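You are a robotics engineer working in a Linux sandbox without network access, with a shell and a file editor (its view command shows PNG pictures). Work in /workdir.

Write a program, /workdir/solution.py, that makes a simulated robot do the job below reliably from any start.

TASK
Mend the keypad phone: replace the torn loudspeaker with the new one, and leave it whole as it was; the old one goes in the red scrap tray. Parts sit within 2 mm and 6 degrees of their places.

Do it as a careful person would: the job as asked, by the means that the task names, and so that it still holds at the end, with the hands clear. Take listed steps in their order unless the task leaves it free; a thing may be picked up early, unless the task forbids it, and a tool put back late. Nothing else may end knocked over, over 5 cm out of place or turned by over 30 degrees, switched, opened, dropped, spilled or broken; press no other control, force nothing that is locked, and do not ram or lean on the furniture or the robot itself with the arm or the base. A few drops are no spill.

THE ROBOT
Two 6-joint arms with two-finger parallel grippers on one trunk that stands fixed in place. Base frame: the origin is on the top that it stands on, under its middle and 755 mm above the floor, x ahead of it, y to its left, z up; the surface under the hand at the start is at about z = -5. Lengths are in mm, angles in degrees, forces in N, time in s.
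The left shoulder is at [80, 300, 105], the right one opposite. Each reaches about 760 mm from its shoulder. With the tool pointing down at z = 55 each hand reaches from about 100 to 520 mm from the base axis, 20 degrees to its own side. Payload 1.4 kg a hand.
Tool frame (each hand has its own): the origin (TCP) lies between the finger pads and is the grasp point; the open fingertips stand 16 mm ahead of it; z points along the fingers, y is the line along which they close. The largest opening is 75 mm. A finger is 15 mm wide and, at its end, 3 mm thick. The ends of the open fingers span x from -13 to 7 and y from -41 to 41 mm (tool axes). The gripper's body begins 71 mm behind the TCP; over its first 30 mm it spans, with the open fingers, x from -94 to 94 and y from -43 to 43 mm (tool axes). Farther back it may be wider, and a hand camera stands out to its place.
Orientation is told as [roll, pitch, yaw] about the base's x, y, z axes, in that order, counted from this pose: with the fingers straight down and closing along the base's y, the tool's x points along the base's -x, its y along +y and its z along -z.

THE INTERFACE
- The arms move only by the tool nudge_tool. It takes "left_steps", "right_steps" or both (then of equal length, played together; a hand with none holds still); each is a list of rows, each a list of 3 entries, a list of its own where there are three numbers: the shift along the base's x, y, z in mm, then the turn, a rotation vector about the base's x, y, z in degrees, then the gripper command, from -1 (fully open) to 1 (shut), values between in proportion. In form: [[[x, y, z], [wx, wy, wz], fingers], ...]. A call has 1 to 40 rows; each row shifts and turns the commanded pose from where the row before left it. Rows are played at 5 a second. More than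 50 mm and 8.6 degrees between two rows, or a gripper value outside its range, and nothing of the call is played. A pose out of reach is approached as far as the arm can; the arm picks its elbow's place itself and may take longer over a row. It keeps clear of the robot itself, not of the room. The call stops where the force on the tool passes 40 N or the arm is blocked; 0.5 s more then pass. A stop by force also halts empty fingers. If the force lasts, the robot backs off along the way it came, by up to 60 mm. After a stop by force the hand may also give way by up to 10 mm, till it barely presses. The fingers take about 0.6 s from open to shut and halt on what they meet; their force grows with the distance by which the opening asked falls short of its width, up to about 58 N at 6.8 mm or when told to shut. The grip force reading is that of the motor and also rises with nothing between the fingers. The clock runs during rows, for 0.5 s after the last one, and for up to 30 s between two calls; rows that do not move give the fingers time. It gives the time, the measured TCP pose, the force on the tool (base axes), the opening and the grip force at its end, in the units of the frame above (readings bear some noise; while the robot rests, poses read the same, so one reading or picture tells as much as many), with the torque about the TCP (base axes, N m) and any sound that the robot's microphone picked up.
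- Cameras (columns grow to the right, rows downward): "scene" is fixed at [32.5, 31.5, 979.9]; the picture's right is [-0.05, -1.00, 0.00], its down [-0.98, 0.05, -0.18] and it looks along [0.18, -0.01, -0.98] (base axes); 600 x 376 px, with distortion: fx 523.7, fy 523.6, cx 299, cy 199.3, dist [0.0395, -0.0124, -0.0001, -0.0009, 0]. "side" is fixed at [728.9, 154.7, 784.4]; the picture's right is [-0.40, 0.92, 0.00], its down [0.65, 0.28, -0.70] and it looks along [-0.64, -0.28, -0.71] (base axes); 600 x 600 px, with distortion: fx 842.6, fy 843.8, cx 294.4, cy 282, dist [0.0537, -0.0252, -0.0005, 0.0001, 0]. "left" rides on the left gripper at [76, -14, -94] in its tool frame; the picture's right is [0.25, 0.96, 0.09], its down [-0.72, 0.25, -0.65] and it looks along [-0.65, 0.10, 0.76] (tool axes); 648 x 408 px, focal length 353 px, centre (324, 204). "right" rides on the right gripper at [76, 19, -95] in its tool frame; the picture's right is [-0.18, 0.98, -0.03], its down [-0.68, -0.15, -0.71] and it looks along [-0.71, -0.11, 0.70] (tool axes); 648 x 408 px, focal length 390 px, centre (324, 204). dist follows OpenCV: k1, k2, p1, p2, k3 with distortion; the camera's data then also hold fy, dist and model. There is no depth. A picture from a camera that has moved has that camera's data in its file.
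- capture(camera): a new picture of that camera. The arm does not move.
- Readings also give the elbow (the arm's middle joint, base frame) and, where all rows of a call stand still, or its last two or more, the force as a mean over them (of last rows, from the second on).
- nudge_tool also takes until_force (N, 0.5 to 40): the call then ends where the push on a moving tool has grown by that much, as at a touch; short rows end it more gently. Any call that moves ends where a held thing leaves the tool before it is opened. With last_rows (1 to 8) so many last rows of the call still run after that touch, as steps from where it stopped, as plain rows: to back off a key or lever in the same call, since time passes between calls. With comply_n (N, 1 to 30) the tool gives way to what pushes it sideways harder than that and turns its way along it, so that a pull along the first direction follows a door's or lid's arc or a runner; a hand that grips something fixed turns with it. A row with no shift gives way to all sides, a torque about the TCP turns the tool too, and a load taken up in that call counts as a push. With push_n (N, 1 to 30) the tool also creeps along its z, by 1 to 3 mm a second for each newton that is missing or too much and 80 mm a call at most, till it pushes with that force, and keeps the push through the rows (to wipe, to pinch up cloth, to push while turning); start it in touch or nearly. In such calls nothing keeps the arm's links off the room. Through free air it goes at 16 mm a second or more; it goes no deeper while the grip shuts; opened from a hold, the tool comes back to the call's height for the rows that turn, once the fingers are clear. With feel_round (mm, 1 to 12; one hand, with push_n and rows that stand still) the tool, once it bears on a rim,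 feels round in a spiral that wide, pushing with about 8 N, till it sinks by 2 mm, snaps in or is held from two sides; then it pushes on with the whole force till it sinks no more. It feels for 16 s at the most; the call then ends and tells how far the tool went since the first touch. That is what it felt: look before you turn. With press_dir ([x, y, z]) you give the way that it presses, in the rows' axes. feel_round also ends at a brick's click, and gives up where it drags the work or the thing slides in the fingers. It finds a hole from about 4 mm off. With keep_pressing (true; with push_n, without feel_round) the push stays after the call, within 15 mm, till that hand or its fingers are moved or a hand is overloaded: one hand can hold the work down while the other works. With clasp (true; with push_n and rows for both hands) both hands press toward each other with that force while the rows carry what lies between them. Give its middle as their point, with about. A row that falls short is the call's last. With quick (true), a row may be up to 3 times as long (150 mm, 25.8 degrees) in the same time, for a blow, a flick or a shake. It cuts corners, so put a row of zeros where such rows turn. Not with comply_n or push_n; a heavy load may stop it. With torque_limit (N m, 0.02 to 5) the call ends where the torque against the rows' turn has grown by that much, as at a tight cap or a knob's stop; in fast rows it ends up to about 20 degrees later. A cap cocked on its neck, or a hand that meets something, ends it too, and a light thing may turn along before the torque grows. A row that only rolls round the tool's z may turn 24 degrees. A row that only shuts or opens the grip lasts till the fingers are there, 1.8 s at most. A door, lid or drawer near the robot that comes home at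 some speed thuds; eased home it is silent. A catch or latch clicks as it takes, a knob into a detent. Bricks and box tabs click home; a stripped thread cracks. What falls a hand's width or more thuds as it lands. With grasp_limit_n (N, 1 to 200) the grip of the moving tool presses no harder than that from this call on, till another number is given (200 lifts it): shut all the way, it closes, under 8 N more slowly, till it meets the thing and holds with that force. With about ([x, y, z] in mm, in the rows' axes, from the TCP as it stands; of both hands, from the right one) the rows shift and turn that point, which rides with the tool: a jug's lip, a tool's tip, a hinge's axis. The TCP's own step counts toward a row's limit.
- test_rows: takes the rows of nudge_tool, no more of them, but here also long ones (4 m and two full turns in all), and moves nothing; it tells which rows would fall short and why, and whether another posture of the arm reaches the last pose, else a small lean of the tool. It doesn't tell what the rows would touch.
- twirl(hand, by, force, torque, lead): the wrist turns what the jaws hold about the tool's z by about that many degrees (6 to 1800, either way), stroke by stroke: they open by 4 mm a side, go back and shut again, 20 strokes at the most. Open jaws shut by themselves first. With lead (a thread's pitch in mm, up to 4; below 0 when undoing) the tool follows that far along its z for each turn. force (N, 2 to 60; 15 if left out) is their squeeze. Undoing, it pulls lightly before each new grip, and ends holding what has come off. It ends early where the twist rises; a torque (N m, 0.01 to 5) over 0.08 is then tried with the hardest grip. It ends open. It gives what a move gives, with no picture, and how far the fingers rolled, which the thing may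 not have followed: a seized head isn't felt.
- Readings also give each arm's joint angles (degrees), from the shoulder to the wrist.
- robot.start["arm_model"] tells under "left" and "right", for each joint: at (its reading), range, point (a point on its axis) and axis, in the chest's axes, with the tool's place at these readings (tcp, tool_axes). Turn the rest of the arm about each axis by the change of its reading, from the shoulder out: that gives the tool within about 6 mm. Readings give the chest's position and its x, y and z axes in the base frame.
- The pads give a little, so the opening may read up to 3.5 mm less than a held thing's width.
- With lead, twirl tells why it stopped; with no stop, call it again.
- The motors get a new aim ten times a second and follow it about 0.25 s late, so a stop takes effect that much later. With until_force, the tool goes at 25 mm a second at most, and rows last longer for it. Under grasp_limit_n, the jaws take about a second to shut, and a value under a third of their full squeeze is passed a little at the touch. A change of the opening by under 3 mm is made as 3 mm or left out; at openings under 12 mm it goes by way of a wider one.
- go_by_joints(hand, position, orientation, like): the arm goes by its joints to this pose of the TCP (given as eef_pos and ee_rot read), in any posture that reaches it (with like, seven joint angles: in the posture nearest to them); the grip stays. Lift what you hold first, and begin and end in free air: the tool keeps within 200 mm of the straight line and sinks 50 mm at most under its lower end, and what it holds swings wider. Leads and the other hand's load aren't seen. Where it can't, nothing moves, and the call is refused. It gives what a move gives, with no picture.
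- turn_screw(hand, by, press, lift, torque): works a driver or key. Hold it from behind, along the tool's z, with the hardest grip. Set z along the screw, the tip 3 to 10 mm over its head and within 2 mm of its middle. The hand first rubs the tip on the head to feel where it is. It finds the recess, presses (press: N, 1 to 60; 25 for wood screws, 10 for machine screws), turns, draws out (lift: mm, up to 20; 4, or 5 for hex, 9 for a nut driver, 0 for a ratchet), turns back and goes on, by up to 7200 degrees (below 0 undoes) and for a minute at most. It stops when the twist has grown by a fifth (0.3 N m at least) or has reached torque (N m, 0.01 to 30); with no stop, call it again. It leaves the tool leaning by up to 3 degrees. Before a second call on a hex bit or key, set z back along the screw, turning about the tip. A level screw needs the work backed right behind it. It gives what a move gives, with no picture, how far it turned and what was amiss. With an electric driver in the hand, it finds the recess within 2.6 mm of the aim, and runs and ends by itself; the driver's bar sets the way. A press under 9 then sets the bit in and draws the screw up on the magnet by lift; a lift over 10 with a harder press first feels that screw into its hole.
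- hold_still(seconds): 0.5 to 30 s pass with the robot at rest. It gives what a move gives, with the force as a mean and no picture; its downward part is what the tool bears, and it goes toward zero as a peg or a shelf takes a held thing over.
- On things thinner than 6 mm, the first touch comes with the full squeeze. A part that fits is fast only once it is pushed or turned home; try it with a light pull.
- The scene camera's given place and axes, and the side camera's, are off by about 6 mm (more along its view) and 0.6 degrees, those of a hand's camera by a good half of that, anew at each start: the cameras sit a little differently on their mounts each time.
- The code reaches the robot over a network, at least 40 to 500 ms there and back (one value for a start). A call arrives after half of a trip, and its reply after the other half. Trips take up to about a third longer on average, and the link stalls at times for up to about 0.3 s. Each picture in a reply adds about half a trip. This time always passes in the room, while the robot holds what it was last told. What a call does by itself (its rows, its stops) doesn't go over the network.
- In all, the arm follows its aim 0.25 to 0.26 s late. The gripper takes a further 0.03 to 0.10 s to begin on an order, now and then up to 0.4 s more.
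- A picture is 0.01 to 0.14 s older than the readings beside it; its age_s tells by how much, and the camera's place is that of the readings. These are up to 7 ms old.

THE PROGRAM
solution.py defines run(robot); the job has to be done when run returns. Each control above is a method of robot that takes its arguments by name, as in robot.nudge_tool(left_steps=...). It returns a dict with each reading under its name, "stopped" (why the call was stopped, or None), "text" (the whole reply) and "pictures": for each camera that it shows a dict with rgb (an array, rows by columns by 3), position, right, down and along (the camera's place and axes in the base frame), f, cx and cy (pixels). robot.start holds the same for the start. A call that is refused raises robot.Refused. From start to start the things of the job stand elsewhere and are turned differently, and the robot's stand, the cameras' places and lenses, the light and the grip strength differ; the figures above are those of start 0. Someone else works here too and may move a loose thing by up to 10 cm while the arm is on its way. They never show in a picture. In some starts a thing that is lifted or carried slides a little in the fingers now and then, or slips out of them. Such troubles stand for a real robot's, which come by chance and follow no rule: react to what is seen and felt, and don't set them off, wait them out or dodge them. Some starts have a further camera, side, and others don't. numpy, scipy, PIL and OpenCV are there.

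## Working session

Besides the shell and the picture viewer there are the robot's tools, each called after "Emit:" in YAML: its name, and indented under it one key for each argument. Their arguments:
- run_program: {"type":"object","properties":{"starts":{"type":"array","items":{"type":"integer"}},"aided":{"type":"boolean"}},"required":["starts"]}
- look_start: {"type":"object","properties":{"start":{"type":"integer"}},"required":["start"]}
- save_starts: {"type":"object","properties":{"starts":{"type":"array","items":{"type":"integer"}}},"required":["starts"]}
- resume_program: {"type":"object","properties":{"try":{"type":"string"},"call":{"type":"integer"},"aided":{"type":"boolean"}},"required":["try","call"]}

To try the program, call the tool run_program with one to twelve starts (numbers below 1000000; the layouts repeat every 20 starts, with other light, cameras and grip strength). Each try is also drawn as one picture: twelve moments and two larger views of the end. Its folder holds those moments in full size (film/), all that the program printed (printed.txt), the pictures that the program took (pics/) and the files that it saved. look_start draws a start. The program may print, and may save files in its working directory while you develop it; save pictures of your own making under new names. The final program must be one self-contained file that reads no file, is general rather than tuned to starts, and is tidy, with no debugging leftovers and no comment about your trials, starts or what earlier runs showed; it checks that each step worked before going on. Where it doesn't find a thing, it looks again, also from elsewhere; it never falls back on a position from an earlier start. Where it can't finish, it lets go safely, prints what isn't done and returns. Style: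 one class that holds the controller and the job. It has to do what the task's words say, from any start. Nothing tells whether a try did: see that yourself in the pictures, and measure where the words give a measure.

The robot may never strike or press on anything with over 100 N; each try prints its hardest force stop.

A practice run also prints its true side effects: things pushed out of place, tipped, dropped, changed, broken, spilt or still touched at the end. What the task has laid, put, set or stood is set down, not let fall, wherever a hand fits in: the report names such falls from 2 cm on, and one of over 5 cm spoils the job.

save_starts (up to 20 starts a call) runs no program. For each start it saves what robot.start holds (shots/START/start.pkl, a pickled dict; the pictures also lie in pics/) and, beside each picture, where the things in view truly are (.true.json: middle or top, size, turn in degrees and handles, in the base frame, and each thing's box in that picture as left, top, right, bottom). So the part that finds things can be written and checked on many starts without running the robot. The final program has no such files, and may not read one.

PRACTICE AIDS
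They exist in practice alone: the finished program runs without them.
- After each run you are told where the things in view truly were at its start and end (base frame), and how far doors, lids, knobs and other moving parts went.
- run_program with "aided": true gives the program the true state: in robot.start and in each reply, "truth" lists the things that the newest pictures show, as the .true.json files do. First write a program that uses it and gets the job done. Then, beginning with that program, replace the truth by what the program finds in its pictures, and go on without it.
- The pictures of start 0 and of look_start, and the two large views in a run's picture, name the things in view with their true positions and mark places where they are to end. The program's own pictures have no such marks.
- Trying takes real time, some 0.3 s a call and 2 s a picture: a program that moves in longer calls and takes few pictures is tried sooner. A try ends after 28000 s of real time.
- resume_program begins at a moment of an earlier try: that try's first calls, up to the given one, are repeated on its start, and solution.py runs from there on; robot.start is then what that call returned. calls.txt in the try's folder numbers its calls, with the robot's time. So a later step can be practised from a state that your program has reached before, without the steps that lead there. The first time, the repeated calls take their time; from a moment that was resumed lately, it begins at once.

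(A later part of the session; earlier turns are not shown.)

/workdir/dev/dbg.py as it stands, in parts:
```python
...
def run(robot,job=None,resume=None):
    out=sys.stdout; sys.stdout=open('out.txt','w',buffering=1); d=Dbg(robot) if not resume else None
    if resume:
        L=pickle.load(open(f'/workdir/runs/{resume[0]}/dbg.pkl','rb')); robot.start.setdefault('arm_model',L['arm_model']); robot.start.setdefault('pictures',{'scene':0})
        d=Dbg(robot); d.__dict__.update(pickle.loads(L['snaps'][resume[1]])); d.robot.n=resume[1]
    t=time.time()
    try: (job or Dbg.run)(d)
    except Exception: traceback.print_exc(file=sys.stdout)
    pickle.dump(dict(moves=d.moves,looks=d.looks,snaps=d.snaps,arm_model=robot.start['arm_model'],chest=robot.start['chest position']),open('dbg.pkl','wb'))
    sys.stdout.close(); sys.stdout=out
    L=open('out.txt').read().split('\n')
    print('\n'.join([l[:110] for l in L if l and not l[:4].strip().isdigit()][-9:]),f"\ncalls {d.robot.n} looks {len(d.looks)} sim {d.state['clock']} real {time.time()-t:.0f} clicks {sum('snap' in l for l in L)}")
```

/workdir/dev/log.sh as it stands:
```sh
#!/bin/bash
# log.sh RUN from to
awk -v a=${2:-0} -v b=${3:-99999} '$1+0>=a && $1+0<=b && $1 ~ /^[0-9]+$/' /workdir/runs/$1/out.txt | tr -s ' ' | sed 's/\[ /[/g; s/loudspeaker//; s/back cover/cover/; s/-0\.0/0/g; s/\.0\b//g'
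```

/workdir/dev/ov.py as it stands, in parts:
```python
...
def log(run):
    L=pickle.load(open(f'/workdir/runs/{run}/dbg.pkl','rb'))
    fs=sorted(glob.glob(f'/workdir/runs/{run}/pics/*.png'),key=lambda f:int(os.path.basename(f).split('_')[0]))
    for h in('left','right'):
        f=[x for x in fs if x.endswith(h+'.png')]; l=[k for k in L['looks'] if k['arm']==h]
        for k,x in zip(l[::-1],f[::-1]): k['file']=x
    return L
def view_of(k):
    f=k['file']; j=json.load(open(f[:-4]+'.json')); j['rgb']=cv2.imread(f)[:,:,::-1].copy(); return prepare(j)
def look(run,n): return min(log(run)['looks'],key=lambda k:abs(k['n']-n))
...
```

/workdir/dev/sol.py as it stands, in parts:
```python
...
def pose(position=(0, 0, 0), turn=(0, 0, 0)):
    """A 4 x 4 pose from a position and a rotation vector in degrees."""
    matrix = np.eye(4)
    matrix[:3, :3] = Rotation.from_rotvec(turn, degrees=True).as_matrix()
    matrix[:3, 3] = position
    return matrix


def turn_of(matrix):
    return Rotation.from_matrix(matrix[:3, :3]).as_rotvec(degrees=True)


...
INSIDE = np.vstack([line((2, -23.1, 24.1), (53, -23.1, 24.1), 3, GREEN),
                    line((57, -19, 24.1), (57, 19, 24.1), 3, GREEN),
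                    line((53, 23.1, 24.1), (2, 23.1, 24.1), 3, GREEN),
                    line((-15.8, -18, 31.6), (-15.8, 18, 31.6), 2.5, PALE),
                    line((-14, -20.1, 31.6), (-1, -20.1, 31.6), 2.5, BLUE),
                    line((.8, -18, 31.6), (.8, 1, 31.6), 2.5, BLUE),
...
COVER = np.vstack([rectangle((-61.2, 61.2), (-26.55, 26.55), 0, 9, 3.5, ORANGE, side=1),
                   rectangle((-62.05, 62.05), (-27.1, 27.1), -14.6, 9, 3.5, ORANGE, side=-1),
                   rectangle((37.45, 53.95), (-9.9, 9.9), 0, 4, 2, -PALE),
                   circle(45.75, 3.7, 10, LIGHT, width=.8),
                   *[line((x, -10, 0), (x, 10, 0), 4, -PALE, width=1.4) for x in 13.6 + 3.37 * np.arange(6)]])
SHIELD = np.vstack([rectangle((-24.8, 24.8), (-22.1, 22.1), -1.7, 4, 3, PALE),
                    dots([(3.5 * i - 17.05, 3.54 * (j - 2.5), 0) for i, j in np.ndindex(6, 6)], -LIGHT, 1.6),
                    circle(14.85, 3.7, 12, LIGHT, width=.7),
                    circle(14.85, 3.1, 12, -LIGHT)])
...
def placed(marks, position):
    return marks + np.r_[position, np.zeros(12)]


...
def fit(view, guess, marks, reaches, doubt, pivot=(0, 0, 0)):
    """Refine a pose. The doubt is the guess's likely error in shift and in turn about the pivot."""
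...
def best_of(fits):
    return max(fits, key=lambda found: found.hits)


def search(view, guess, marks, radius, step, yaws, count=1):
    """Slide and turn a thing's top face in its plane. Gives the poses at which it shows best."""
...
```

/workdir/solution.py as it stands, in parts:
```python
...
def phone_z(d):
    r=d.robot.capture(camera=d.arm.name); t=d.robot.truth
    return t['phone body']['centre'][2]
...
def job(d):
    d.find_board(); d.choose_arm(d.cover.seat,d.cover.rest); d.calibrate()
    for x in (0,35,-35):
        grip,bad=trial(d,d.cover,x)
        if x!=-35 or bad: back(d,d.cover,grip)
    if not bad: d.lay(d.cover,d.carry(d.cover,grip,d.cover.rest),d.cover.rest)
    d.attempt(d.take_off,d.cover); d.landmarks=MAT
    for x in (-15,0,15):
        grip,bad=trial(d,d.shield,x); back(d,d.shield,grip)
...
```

```bash
cd /workdir && for s in 8 17 0 12 5 10; do echo == $s; grep -E "^X|!!" runs/016_start$s/out.txt | tr -s ' ' | cut -c1-110; done; dev/log.sh 016_start0 60 110 | grep -E "see|>" | cut -c1-100
```

```text
== 8
 50 !! None ['heard: pop'] F [1.9, 2.1, -2.8] lag [-2.2 2.4 8.6]
X back c r x -1 F 9.9 [-1 -1 -8 9 14] ok 0.0 12 pitch 0.1
== 17
 45 !! None ['heard: pop'] F [-0.8, -0.1, -1.4] lag [-4.2 -0.9 1.4]
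X back c l x 0 F 12.9 [ 0 0 -11 15 11] ok 0.0 24 pitch -0.2
== 0
 39 !! None ['heard: pop'] F [5.9, 3.7, -0.4] lag [-1.4 1.9 4.0]
X back c r x 0 F 6.1 [-1 -2 -5 9 -6] ok 0.0 11 pitch 0.1
== 12
 43 !! None ['heard: pop'] F [0.0, -0.9, -0.1] lag [-0.2 -2.5 3.8]
X back c l x 1 F 4.4 [ 0 1 -3 25 3] ok 0.0 11 pitch 0.2
X press 30
== 5
 50 !! None ['heard: pop'] F [-0.7, -0.3, -3.6] lag [ 1.4 6.7 12.4]
X back c r x -1 F 15.5 [ -1 -2 -15 1 -2] ok 0.0 19 pitch 0.2
X press 30
== 10
 56 !! None ['heard: pop'] F [-3.1, 4.2, -2.7] lag [ 0.0 -5.9 4.7]
X back c l x 1 F 8.4 [ 6 -9 -5 -3 -16] ok 0.0 27 pitch -0.0
X press 30
 60 see cover 0.89 [-0.7 -0.2 45.2 0.1 -0.1 0.1] inhand [-0.2 0.4 8.3 0.7 0.2 -0.2]
 62 see cover 0.89 [-1 -0.3 45.5 0.8 -0.7 0.7] inhand [-0.3 0.4 8.4 0.9 0.1 -0.2]
 64 see cover 0.91 [1.4 2.6 51.3 -0.3 0 -0.1] inhand [-0.1 0.4 8.2 0.4 0.2 -0.2]
 66 see cover 0.88 [-0.6 -0.6 49.8 0 1 0] inhand [-0.3 0.4 8.4 0.8 0.1 -0.2]
 68 see cover 0.88 [1.3 -0.2 43 0.1 -0.3 -0.2] inhand [-0.2 0.4 8.3 0.6 0.2 -0.2]
 70 see cover 0.90 [0.1 -0.5 44.6 -0.3 0.2 -0.4] inhand [-0.1 0.4 8.2 0.5 0.2 -0.2]
 71 > seat cover t=56.4
 75 see cover 0.90 [1 0.8 39.1 -0.5 -0.2 -0.5] inhand [-0.1 0.4 8.2 0.4 0.2 -0.2]
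 77 see cover 0.91 [-0.8 0.2 37.1 0.2 -0.8 0.3] inhand [-0.1 0.4 8.2 0.4 0.2 -0.2]
 79 see cover 0.90 [1.5 0.4 38.4 -1 -0.6 -0.7] inhand [-0.1 0.4 8.3 0.4 0.2 -0.2]
 81 see cover 0.91 [-0.7 0.1 37 0.2 -0.7 0.2] inhand [-0.2 0.5 8.3 0.4 0.2 -0.2]
 83 see cover 0.89 [2.3 1.8 41.5 0.2 -0.4 -0.3] inhand [-0.2 0.4 8.4 0.7 0.2 -0.2]
 85 see cover 0.92 [1.6 0.6 38.2 0.1 -1.1 0.2] inhand [-0.2 0.4 8.3 0.5 0.2 -0.2]
 87 see cover 0.92 [0.3 1.2 39.8 0.3 -0.8 0] inhand [-0.1 0.4 8.2 0.5 0.2 -0.2]
 89 see cover 0.92 [0.6 0.9 39.4 0.3 -1 -0.1] inhand [-0.2 0.4 8.3 0.6 0.2 -0.2]
 91 see cover 0.91 [1 0.9 39.1 0.1 -0.5 -0.2] inhand [-0.1 0.4 8.2 0.5 0.2 -0.2]
 93 see cover 0.91 [-0.6 0.1 36.9 0.1 -0.8 0.2] inhand [-0.1 0.4 8.2 0.4 0.2 -0.2]
 95 see cover 0.88 [2 2 41.8 -0.5 -0.3 -0.6] inhand [-0.3 0.4 8.4 0.8 0.1 -0.2]
 97 see cover 0.91 [1.5 0.9 38.6 -0.8 -0.2 -0.2] inhand [-0.1 0.4 8.2 0.5 0.2 -0.2]
 107 see cover 0.91 [1.2 0.9 24 0.4 -1.9 0.2] inhand [-0.3 0.5 8.3 0.2 -1.3 -0.3]
```

```bash
cd /workdir && dev/log.sh 016_start0 18 80 | grep -E "look" | cut -c1-110; dev/log.sh 016_start17 18 70 | grep -E "look" | cut -c1-110; python3 dev/ov.py 016_start 0:33,0:60,17:33,17:55 1 2
```

```text
 21 look r hits 225 hand [-2.9 -1.9 56.4 0.2 0 -0.2] dbias [1.6 -0.3 -0.9 0 0 -0.2] gap 74.9
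 25 look r hits 220 hand [-0.7 1 45.5 0 -0.3 0.1] dbias [-1.2 0.3 0.5 0 -0.1 0.2] gap 60.5
 32 look r hits 227 hand [-0.3 -0.2 28.9 -0.2 0 0.1] dbias [0 -0.3 -0.3 -0.1 0 0] gap 49.9
 41 look r hits 134 hand [2.8 3.5 39.2 0.7 -1 -0.2] dbias [0.5 0.9 -1.9 -0.2 -0.4 -0.3] gap 49.9
 45 look r hits 125 hand [5.7 5 46.1 0.4 -1.7 -1.2] dbias [2.4 1.1 -3.6 -0.4 -0.7 -0.8] gap 49.9
 47 look r hits 153 hand [-0.2 -1.6 51.8 -0.4 -0.2 0.5] dbias [-0.8 -0.4 1.2 0.3 0.2 0.3] gap 49.9
 48 look r hits 153 hand [-0.2 -1.7 51.8 -0.4 -0.2 0.5] dbias [0 0 0.1 0 0 0] gap 49.9
 50 look r hits 129 hand [2.4 1 41.8 -0.2 -0.5 0.3] dbias [0 -0.3 0.1 0.1 -0.1 0.2] gap 49.9
 52 look r hits 156 hand [0.6 -1 40.1 -0.5 0.4 0.4] dbias [-0.1 -1.2 2.7 0 0.7 0] gap 49.9
 54 look r hits 158 hand [-2.1 -0.9 39.5 -0.4 0.6 0.4] dbias [-1.5 -0.8 0.6 0.3 0.2 0.5] gap 49.9
 56 look r hits 153 hand [-0.8 -1 36.9 -1 0 -0.1] dbias [0.7 0.5 1 -0.1 0.3 -0.3] gap 49.9
 58 look r hits 161 hand [-0.7 -0.9 37.2 -0.7 -0.1 0.3] dbias [-0.2 -0.2 0.4 0 0 0] gap 49.9
 60 look r hits 162 hand [-0.4 -0.7 36.9 -0.6 -0.3 0.3] dbias [-0.5 0.3 -0.6 0.1 -0.2 0.1] gap 49.9
 62 look r hits 135 hand [-0.5 -0.7 37.1 -0.1 -0.8 0.8] dbias [-0.8 -0.3 -0.8 0.4 -0.4 0.6] gap 49.9
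 64 look r hits 134 hand [1.5 2 43.1 -0.8 -0.2 0.1] dbias [0.5 1.3 0.7 -0.4 0.2 -0.5] gap 49.9
 66 look r hits 156 hand [-0.5 -1.1 41.4 -0.7 0.9 0.2] dbias [-1.5 -1.3 3.4 -0.1 0.8 0.2] gap 49.9
 68 look r hits 148 hand [1.5 -0.7 34.7 -0.4 -0.5 -0.1] dbias [1.6 -0.7 -3 0.3 -0.6 0] gap 49.9
 70 look r hits 153 hand [0.2 -1 36.4 -0.8 0 -0.2] dbias [-0.6 1.1 0.9 -0.1 0.2 -0.1] gap 49.9
 75 look r hits 157 hand [1.2 0.3 30.9 -0.9 -0.5 -0.3] dbias [1.5 1.5 -2.6 -0.3 -0.5 -0.5] gap 49.9
 77 look r hits 187 hand [-0.5 -0.3 28.9 -0.3 -1 0.5] dbias [-0.9 -1 -1.5 0.3 -0.6 0.3] gap 49.9
 79 look r hits 147 hand [1.8 -0.3 30.2 -1.4 -0.8 -0.5] dbias [2.9 2.5 -3.2 -0.8 -0.5 -0.8] gap 49.9
 21 look l hits 322 hand [-5.4 -0.1 56.5 0.1 -0.6 -0.5] dbias [-0.7 -0.3 -0.8 0.1 -0.2 -0.2] gap 75
 26 look l hits 291 hand [0.9 1 43.3 0.2 0.1 -0.1] dbias [0.4 0.4 0.2 0.1 -0.2 0.1] gap 68
 30 look l hits 272 hand [-0.1 0.1 28.4 -0.6 0.3 0] dbias [0.2 -0.5 0.2 -0.2 0.1 -0.1] gap 55.4
 47 look l hits 175 hand [-5.5 -0.9 52.5 -3.1 1.1 -0.1] dbias [-0.1 0.6 1.1 0.2 0.2 0.1] gap 55.4
 50 look l hits 181 hand [-6.1 0.9 48.2 -2.9 1.3 -0.1] dbias [0.8 0.5 -0.4 0 0 0.1] gap 55.4
 52 look l hits 173 hand [2.5 3 45.2 -0.8 -0.1 -0.2] dbias [0.9 2.3 -1.9 -0.3 -0.5 -0.2] gap 55.4
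 53 look l hits 173 hand [2.5 3 45.2 -0.8 -0.1 -0.1] dbias [0 0 0 0 0 0] gap 55.4
 55 look l hits 165 hand [-1 -2.7 41.6 -0.5 0.3 0.1] dbias [-0.9 -2.5 1.7 0.1 0.3 0.3] gap 55.4
 57 look l hits 182 hand [-1.6 -0.7 36.7 0.2 0.3 0.1] dbias [-0.9 -0.6 -0.6 0 -0.1 -0.2] gap 55.4
 59 look l hits 203 hand [-0.2 1.1 35.1 0.4 -0.1 0] dbias [-0.1 0.9 -1.3 0.3 -0.3 -0.2] gap 55.4
 61 look l hits 203 hand [1.4 1.4 36.8 0 0 0.1] dbias [1.7 0.1 -0.5 -0.1 0.1 0.3] gap 55.4
 63 look l hits 176 hand [0.3 1.5 37.4 -0.5 -0.9 0] dbias [0 1.5 -1.7 0 -0.7 -0.1] gap 55.4
 65 look l hits 146 hand [0.7 1.5 37 -0.4 -1 0] dbias [1.2 0.9 -3.1 0.1 -0.7 0.1] gap 55.4
 67 look l hits 143 hand [-1.2 -4 39.7 0.2 0.6 0.3] dbias [-1.3 -2.6 1.6 0.2 0.4 0.3] gap 55.4
 69 look l hits 133 hand [-0.9 1.3 36.1 -0.1 0.4 -0.5] dbias [0.4 1.9 -1.8 0.2 -0.3 -0.1] gap 55.4
```

View /workdir/view/a.png

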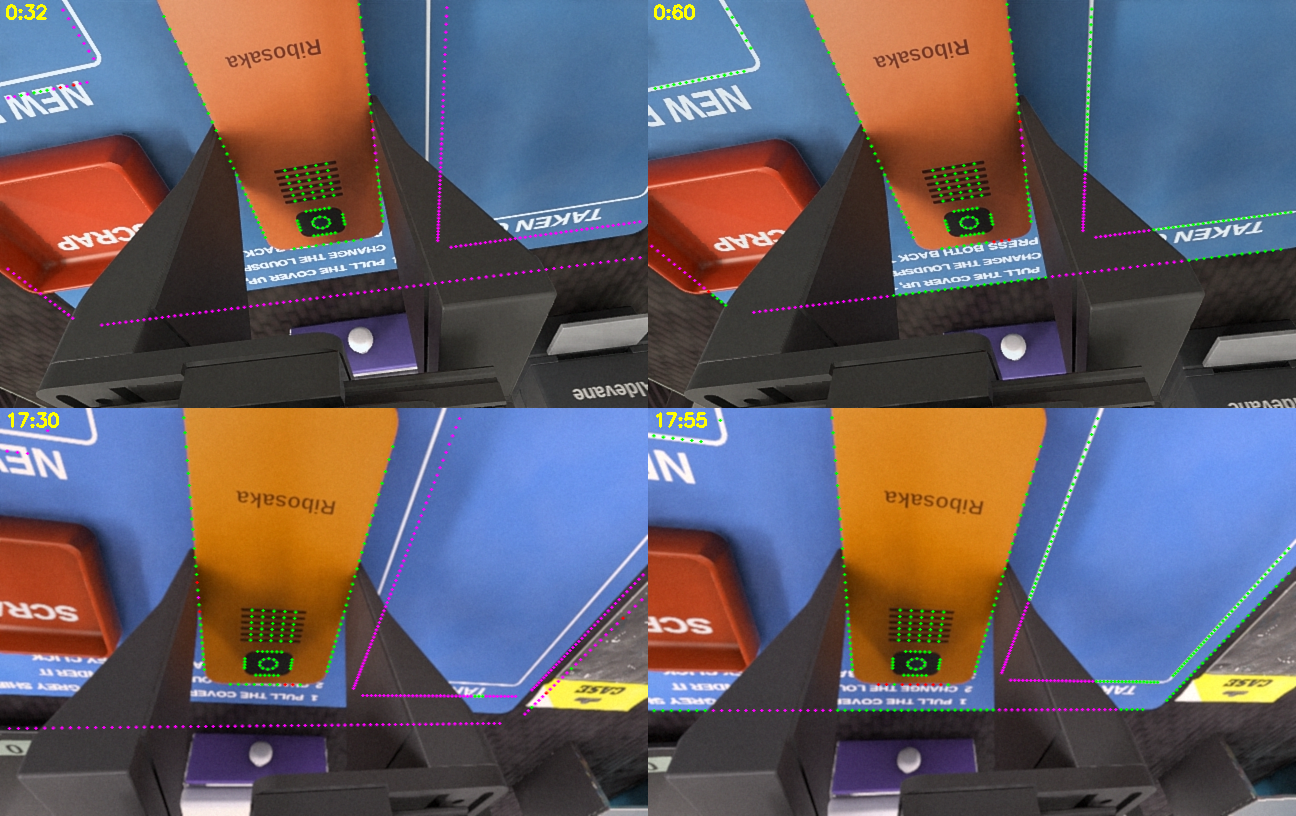

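```bash
cd /workdir && sed -i 's/d.calibrate()$/d.calibrate(); d.landmarks=MAT/; s/r=d.robot.capture(camera=d.arm.name); t=/t=/' solution.py && sed -i "s/if l and not l\[:4\].strip().isdigit()\]\[-9:\]/if l and not l[:4].strip().isdigit() and l[0]!=' '][-9:]/" dev/dbg.py
```

```text
(no output)
```

Emit:
run_program:
  starts: [8,17,5]
  aided: true

```text
start 8: the program ran to its end; ended at 427 s after 466 calls; force stops 0; side effects: none; picture: runs/017_start8/film.png
truly, at the start (base frame, mm): new loudspeaker middle [223.0, -220.0, 10.0], turned -88.0 degrees; phone body middle [262.0, -91.0, 20.0], turned -88.0 degrees; back cover middle [262.0, -91.0, 27.0], turned -88.0 degrees; red scrap tray top [320.0, -217.0, 4.0], turned -88.0 degrees; parcel scale tare button middle [506.0, -305.0, 13.0], slid to -0.0 (shut 0.0, open 2.0); scrap tray middle [320.0, -217.0, 11.0], turned -88.0 degrees; bare phone case middle [287.0, 335.0, -1.0], turned -88.0 degrees; sponge middle [280.0, -337.0, 10.0]; empty yellow-topped sleeve middle [288.0, 218.0, -5.0]; sealer time dial middle [370.0, 465.0, 28.0], turned to -45.0 degrees (shut -45.0, open 45.0); bare phone case middle [259.0, 438.0, -1.0], turned -91.0 degrees; heat sealer middle [540.0, 381.0, 51.0], turned -89.0 degrees; parcel scale middle [597.0, -260.0, 3.0], turned -97.0 degrees; curing lamp start key middle [520.0, -94.0, 56.0], slid to -0.0 (shut 0.0, open 2.0); print key middle [548.0, 91.0, 76.0], slid to -0.0 (shut 0.0, open 2.0); repair board middle [302.0, -90.0, 6.0], turned -88.0 degrees
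truly, at the end (base frame, mm): new loudspeaker middle [223.0, -220.0, 10.0], turned -88.0 degrees; phone battery middle [237.0, -92.0, 26.0], turned -88.0 degrees; phone body middle [262.0, -91.0, 20.0], turned -88.0 degrees; speaker shield middle [291.0, -90.0, 27.0], turned -88.0 degrees; back cover middle [315.0, 1.0, 6.0], turned -88.0 degrees; red scrap tray top [320.0, -217.0, 4.0], turned -88.0 degrees; repair board middle [302.0, -90.0, 6.0], turned -88.0 degrees; scrap tray middle [320.0, -217.0, 11.0], turned -88.0 degrees; bare phone case middle [287.0, 335.0, -1.0], turned -88.0 degrees; empty yellow-topped sleeve middle [288.0, 218.0, -5.0]; sealer time dial middle [370.0, 465.0, 28.0], turned to -45.0 degrees (shut -45.0, open 45.0); bare phone case middle [259.0, 438.0, -1.0], turned -91.0 degrees; heat sealer middle [540.0, 381.0, 51.0], turned -89.0 degrees; curing lamp start key middle [520.0, -94.0, 56.0], slid to -0.0 (shut 0.0, open 2.0); sponge middle [280.0, -337.0, 10.0]; print key middle [548.0, 91.0, 76.0], slid to -0.0 (shut 0.0, open 2.0)
truly, parts that move: parcel scale tare button slides from 0 (shut) to 2 (open) mm: -0 at the start, -0 to -0 on the way, -0 at the end; sealer time dial turns from -45 (shut) to 45 (open) degrees: -45 at the start, -45 to -45 on the way, -45 at the end; curing lamp start key slides from 0 (shut) to 2 (open) mm: -0 at the start, -0 to -0 on the way, -0 at the end; print key slides from 0 (shut) to 2 (open) mm: -0 at the start, -0 to -0 on the way, -0 at the end; label printer lid turns from 0 (shut) to 105 (open) degrees: -0 at the start, -0 to -0 on the way, -0 at the end; curing lamp drawer slides from 0 (shut) to 175 (open) mm: 0 at the start, 0 to 0 on the way, 0 at the end
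X back c r x 1 F 10.9 [ 0  0 -9  5 -1] ok 0.0 13 pitch 0.5
X back c r x 35 F 9.8 [ -1   0  -9   1 -10] ok 0.0 21 pitch 1.1
X press 12
X back c r x -36 F 6.9 [-1 -2 -5  0 21] ok 0.0 9 pitch -0.5
X shield r x -16 F 12.5 [  0  -2 -11   7   8] ok 0.0 17 pitch -0.3
X shield r x 1 F 11.3 [ -1  -1 -11   9  -5] ok 0.0 20 pitch -0.2
X shield r x 16 F 10.3 [-1  0 -8  5 -9] ok 0.0 18 pitch 0.1
X press 16 
calls 466 looks 90 sim 426.9 real 490 clicks 6

start 17: the program ran to its end; ended at 296 s after 383 calls; force stops 0; side effects: none; picture: runs/017_start17/film.png
truly, at the start (base frame, mm): new loudspeaker middle [190.0, -110.0, 17.0], turned -84.0 degrees; phone body middle [224.0, 34.0, 28.0], turned -84.0 degrees; back cover middle [224.0, 34.0, 36.0], turned -84.0 degrees; red scrap tray top [297.0, -100.0, 9.0], turned -84.0 degrees; print key middle [507.0, 218.0, 81.0], slid to -0.0 (shut 0.0, open 2.0); parcel scale tare button middle [481.0, -198.0, 18.0], slid to -0.0 (shut 0.0, open 2.0); label printer middle [523.0, 248.0, 40.0], turned -84.0 degrees; sponge middle [273.0, -229.0, 15.0]; label printer lid middle [572.0, 253.0, 85.0], turned to -0.0 degrees (shut 0.0, open 105.0); label roll middle [572.0, 253.0, 45.0], turned -84.0 degrees; empty yellow-topped sleeve middle [238.0, 325.0, 0.0]; scrap tray middle [297.0, -100.0, 15.0], turned -84.0 degrees; parcel scale middle [559.0, -133.0, 8.0], turned -83.0 degrees; curing lamp drawer middle [520.0, 67.0, 12.0], slid to 0.0 (shut 0.0, open 175.0); label printer cord middle [660.0, 297.0, 14.0]; curing lamp start key middle [493.0, 32.0, 61.0], slid to -0.0 (shut 0.0, open 2.0)
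truly, at the end (base frame, mm): new loudspeaker middle [190.0, -110.0, 17.0], turned -84.0 degrees; phone battery middle [196.0, 32.0, 34.0], turned -84.0 degrees; phone body middle [224.0, 34.0, 28.0], turned -84.0 degrees; speaker shield middle [256.0, 37.0, 35.0], turned -84.0 degrees; back cover middle [278.0, 141.0, 13.0], turned -84.0 degrees; red scrap tray top [297.0, -100.0, 9.0], turned -84.0 degrees; repair board middle [268.0, 39.0, 12.0], turned -84.0 degrees; scrap tray middle [297.0, -100.0, 15.0], turned -84.0 degrees; parcel scale tare button middle [481.0, -198.0, 18.0], slid to -0.0 (shut 0.0, open 2.0); sponge middle [273.0, -229.0, 15.0]; curing lamp start key middle [493.0, 32.0, 61.0], slid to -0.0 (shut 0.0, open 2.0); parcel scale middle [559.0, -133.0, 8.0], turned -83.0 degrees; curing lamp drawer middle [520.0, 67.0, 12.0], slid to 0.0 (shut 0.0, open 175.0); curing lamp middle [555.0, 70.0, 30.0], turned -84.0 degrees; print key middle [507.0, 218.0, 81.0], slid to -0.0 (shut 0.0, open 2.0); empty yellow-topped sleeve middle [238.0, 325.0, 0.0]
truly, parts that move: print key slides from 0 (shut) to 2 (open) mm: -0 at the start, -0 to -0 on the way, -0 at the end; parcel scale tare button slides from 0 (shut) to 2 (open) mm: -0 at the start, -0 to -0 on the way, -0 at the end; label printer lid turns from 0 (shut) to 105 (open) degrees: -0 at the start, -0 to -0 on the way, -0 at the end; curing lamp drawer slides from 0 (shut) to 175 (open) mm: 0 at the start, 0 to 0 on the way, 0 at the end; curing lamp start key slides from 0 (shut) to 2 (open) mm: -0 at the start, -0 to -0 on the way, -0 at the end
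X back c l x 0 F 6.7 [ -2   1  -5 -14 -12] ok 0.0 7 pitch 0.1
X back c l x 35 F 8.6 [ -2   2  -6 -15  -7] ok 0.0 18 pitch 1.2
X back c l x -36 F 11.2 [  1  -1 -11  13   8] ok 0.0 13 pitch -0.5
X shield l x -16 F 11.5 [  0   0 -11  16  23] ok 0.0 20 pitch 0.1
X shield l x 0 F 14.3 [  0   1 -13  10   8] ok 0.0 30 pitch 0.1
X shield l x 14 F 10.1 [ 0 -1 -9 16  3] ok 0.0 13 pitch 0.3 
calls 383 looks 90 sim 295.9 real 368 clicks 5

start 5: the program ran to its end; ended at 192 s after 241 calls; force stops 0; side effects: keypad cover is still touched; picture: runs/017_start5/film.png
truly, at the start (base frame, mm): new loudspeaker middle [197.0, -198.0, 9.0], turned -96.0 degrees; phone body middle [257.0, -70.0, 20.0], turned -96.0 degrees; back cover middle [257.0, -70.0, 27.0], turned -96.0 degrees; red scrap tray top [299.0, -209.0, 2.0], turned -96.0 degrees; bare phone case middle [318.0, 339.0, -2.0], turned -92.0 degrees; empty yellow-topped sleeve middle [328.0, 212.0, -6.0]; parcel scale tare button middle [495.0, -369.0, 11.0], slid to -0.0 (shut 0.0, open 2.0); scrap tray middle [299.0, -209.0, 9.0], turned -96.0 degrees; sealer time dial middle [442.0, 446.0, 26.0], turned to -45.0 degrees (shut -45.0, open 45.0); sponge middle [249.0, -337.0, 8.0]; bare phone case middle [296.0, 441.0, -2.0], turned -96.0 degrees; curing lamp start key middle [518.0, -127.0, 55.0], slid to -0.0 (shut 0.0, open 2.0); parcel scale middle [589.0, -328.0, 1.0], turned -99.0 degrees; sealer arm middle [598.0, 429.0, 144.0], turned to -20.0 degrees (shut -20.0, open 0.0); heat sealer middle [599.0, 341.0, 50.0], turned -96.0 degrees; bare phone case middle [338.0, 528.0, -2.0], turned -93.0 degrees
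truly, at the end (base frame, mm): new loudspeaker middle [197.0, -198.0, 9.0], turned -96.0 degrees; phone battery middle [230.0, -67.0, 26.0], turned -96.0 degrees; phone body middle [257.0, -70.0, 20.0], turned -96.0 degrees; speaker shield middle [287.0, -73.0, 27.0], turned -96.0 degrees; back cover middle [327.0, 13.0, 39.0], turned -96.0 degrees; red scrap tray top [299.0, -209.0, 2.0], turned -96.0 degrees; repair board middle [299.0, -74.0, 5.0], turned -96.0 degrees; bare phone case middle [318.0, 339.0, -2.0], turned -92.0 degrees; empty yellow-topped sleeve middle [328.0, 212.0, -6.0]; sealer time dial middle [442.0, 446.0, 26.0], turned to -45.0 degrees (shut -45.0, open 45.0); bare phone case middle [296.0, 441.0, -2.0], turned -96.0 degrees; scrap tray middle [299.0, -209.0, 9.0], turned -96.0 degrees; sealer arm middle [598.0, 429.0, 144.0], turned to -20.0 degrees (shut -20.0, open 0.0); heat sealer middle [599.0, 341.0, 50.0], turned -96.0 degrees; bare phone case middle [338.0, 528.0, -2.0], turned -93.0 degrees; curing lamp start key middle [518.0, -127.0, 55.0], slid to -0.0 (shut 0.0, open 2.0)
truly, parts that move: parcel scale tare button slides from 0 (shut) to 2 (open) mm: -0 at the start, -0 to -0 on the way, -0 at the end; sealer time dial turns from -45 (shut) to 45 (open) degrees: -45 at the start, -45 to -45 on the way, -45 at the end; curing lamp start key slides from 0 (shut) to 2 (open) mm: -0 at the start, -0 to -0 on the way, -0 at the end; sealer arm turns from -20 (shut) to 0 (open) degrees: -20 at the start, -20 to -20 on the way, -20 at the end; print key slides from 0 (shut) to 2 (open) mm: -0 at the start, -0 to -0 on the way, -0 at the end; curing lamp drawer slides from 0 (shut) to 175 (open) mm: 0 at the start, 0 to 0 on the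 way, 0 at the end
X back c r x 0 F 15.7 [ -2  -3 -15   8   4] ok 0.0 23 pitch 0.4
X back c r x 35 F 5.4 [ -4  -2  -5  18 -36] ok 0.0 11 pitch 0.8
X press 16
X back c r x -35 F 4.6 [ 0 -1 -4 -1  9] ok 0.0 0 pitch 0.1
Traceback (most recent call last):
sol.Trouble: the back cover slipped from the fingers 
calls 241 looks 55 sim 191.4 real 247 clicks 2
```

```bash
cd /workdir && dev/log.sh 017_start5 228 241 | cut -c1-110; cat > dev/t10.py <<'E'
from ov import *
M=np.vstack([INSIDE,placed(SHIELD,(31.05,0,33.85))])
for run in ['015_start0','015_start2','015_start4','015_start17','015_start8','017_start8','017_start17']:
    o=[]
    for k in log(run)['looks']:
        p=k['parts'][-1:]
        if p and p[0]['name'] in('shield','back cover') and k['n']<(200 if run<'016' else 330):
            T=inv(k['seen'])@p[0]['seen']
            if T[1,3]>40 and T[2,3]>40: v=view_of(k); o.append(f"{p[0]['name'][0]}{k['arm'][0]}{k['n']} y{T[1,3]:.0f}:{fit(v,k['seen'],INSIDE,(3,),(.3,.1)).hits}/{fit(v,k['seen'],M,(3,),(.3,.1)).hits}")
    print(run,*o,sep='  ')
E
cd dev; python3 t10.py; python3 ov.py 017_start5 238,241 1 2
```

```text
 228 look r hits 224 hand [-35.4 -0.2 29.2 0.2 0.2 -0.1] dbias [0.4 -0.1 0.3 0.1 0.1 -0.1] gap 53.1
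 228 see cover 1.00 [-0.4 0.3 37.1 0 0.3 0.1] inhand [34.9 0.6 8.1 -0.1 0.1 0.1]
 234 !! None ['heard: pop'] F [-1.8, -2.5, -1.5] lag [-1 5.7 9.1]
 236 look r hits 223 hand [-35.6 -0.1 29.3 0.1 0.4 0] dbias [-0.7 0.2 0.2 -0.1 0 0.1] gap 53.1
 236 see cover 0.99 [-0.5 0.4 37.1 0 0.4 0.1] inhand [35 0.5 8 -0.1 0.1 0.1]
 236 > carry cover t=186.7
 239 look r hits 252 hand [-35.1 0.6 49.7 0.4 0.2 -0.1] dbias [0.3 0.5 -0.6 0.1 0 0.1] gap 53.1
 239 see cover 1.00 [0 1 58.1 0.2 -0.7 0.1] inhand [35 0.5 8.5 -0.1 -0.9 0.1]
 241 look r hits 146 hand [26.4 91 48.1 0.2 0.5 0] dbias [1.2 -1.2 -0.5 0 0 -0.2] gap 52.9
 241 see cover 0.38 None 
015_start0  bl69 y49:35/135  bl72 y49:30/133  bl74 y92:14/30  sl115 y87:66/77
015_start2  bl67 y49:28/108  bl70 y49:28/109  bl72 y92:14/125  sl108 y48:60/69  sl111 y48:60/69  sl113 y90:60/70
015_start4  bl66 y48:29/114  bl69 y48:29/115  bl71 y97:14/26  sl108 y51:70/79  sl111 y51:70/82  sl113 y88:69/79
015_start17  bl64 y49:29/123  bl67 y51:6/12  bl117 y48:28/122  bl120 y49:25/127  bl122 y96:10/13  sl162 y49:52/59  sl165 y50:52/60  sl167 y87:53/56
015_start8  br71 y49:27/85  br74 y50:27/85  br76 y96:28/135  sr120 y51:0/10  sr123 y51:1/12
017_start8  br192 y93:46/180
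017_start17  bl168 y95:17/69
```

View /workdir/view/a.png

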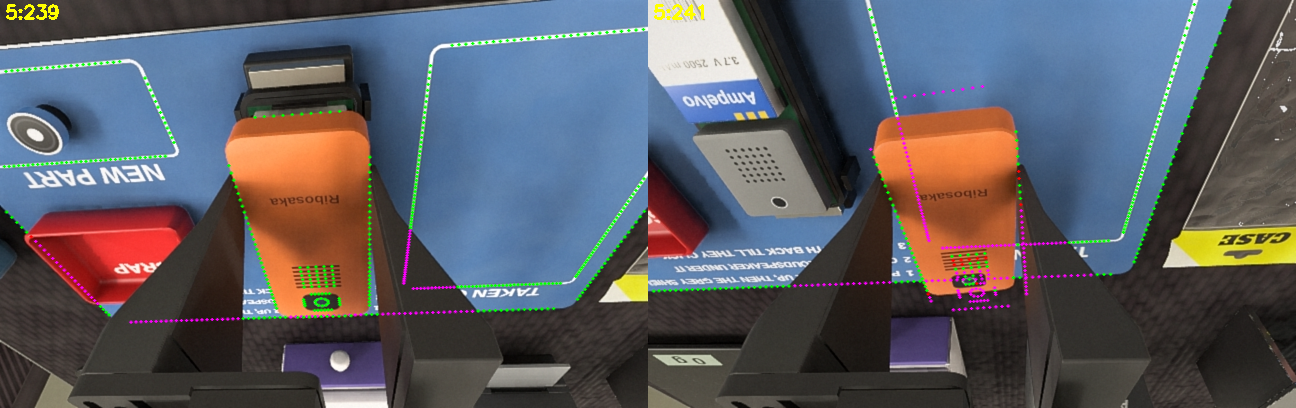

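```bash
cd /workdir && dev/log.sh 015_start17 60 70 | cut -c1-110; cat > dev/t10.py <<'E'
from ov import *
import time
np.set_printoptions(precision=1,suppress=True)
k=look('017_start5',241); v=view_of(k); g=inv(k['hand'])@k['parts'][0]['guess']
t=time.time()
f=best_of(fit(v,search(v,k['seen']@k['hand']@pose((0,0,z),(0,p,0))@g,COVER,9,.6,[0])[0],COVER,(5,3,2),(5,8)) for z in(0,-4) for p in range(-20,21,5))
T=inv(k['seen']@k['hand'])@f.seen; print(f.share,T[:3,3],turn_of(T),time.time()-t)
E
cd dev; python3 t10.py; python3 ov.py 015_start17 64,67 1 2
```

```text
 60 !! None ['heard: pop'] F [-2.3, 4.5, -2] lag [-2.1 -0.7 4.4]
 60 > carry cover t=65.6
 62 look l hits 165 hand [-5.7 -1.6 45.8 -1.8 1 0.2] dbias [-0.3 -0.2 0.4 0.1 0.1 0] gap 55.7
 62 see cover 0.98 [-5.9 -1.4 55.4 -2.1 1.4 -0.1] inhand [-0.3 -0.1 9.6 -0.3 0.4 -0.3]
 64 look l hits 139 hand [0.9 49.6 45.5 0.4 -0.5 0.3] dbias [1.8 0.7 -0.6 0 -0.3 0] gap 55.7
 64 see cover 0.98 [0.5 49.4 55 0 -0.1 -0.1] inhand [-0.2 -0.1 9.5 -0.4 0.4 -0.4]
 65 look l hits 137 hand [1.5 49.9 45.1 0.4 -0.4 0.3] dbias [0.6 0.4 -0.4 0 0 0] gap 55.7
 65 > carry cover t=68.1
 67 look l hits 138 hand [1.7 50.8 45.3 0.4 -0.4 0.3] dbias [0.7 -0.3 -0.5 0 -0.1 -0.1] gap 55.7
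 67 see cover 0.98 [1.4 50.6 54.8 0 -0.1 -0.1] inhand [-0.2 -0.1 9.5 -0.4 0.4 -0.4]
 69 look l hits 168 hand [0.1 1.4 47.5 0.2 -0.7 0.4] dbias [-2.1 -0.9 0.8 -0.2 0.2 0.1] gap 55.7
 69 see cover 0.97 [-0.2 1.3 57 0 -0.2 0.1] inhand [-0.2 -0.1 9.5 -0.1 0.5 -0.3]
 69 > seat cover t=70.9
0.9714285714285714 [35.3  0.2  0.5] [-3.4  6.8 -0.2] 0.29604029655456543
```

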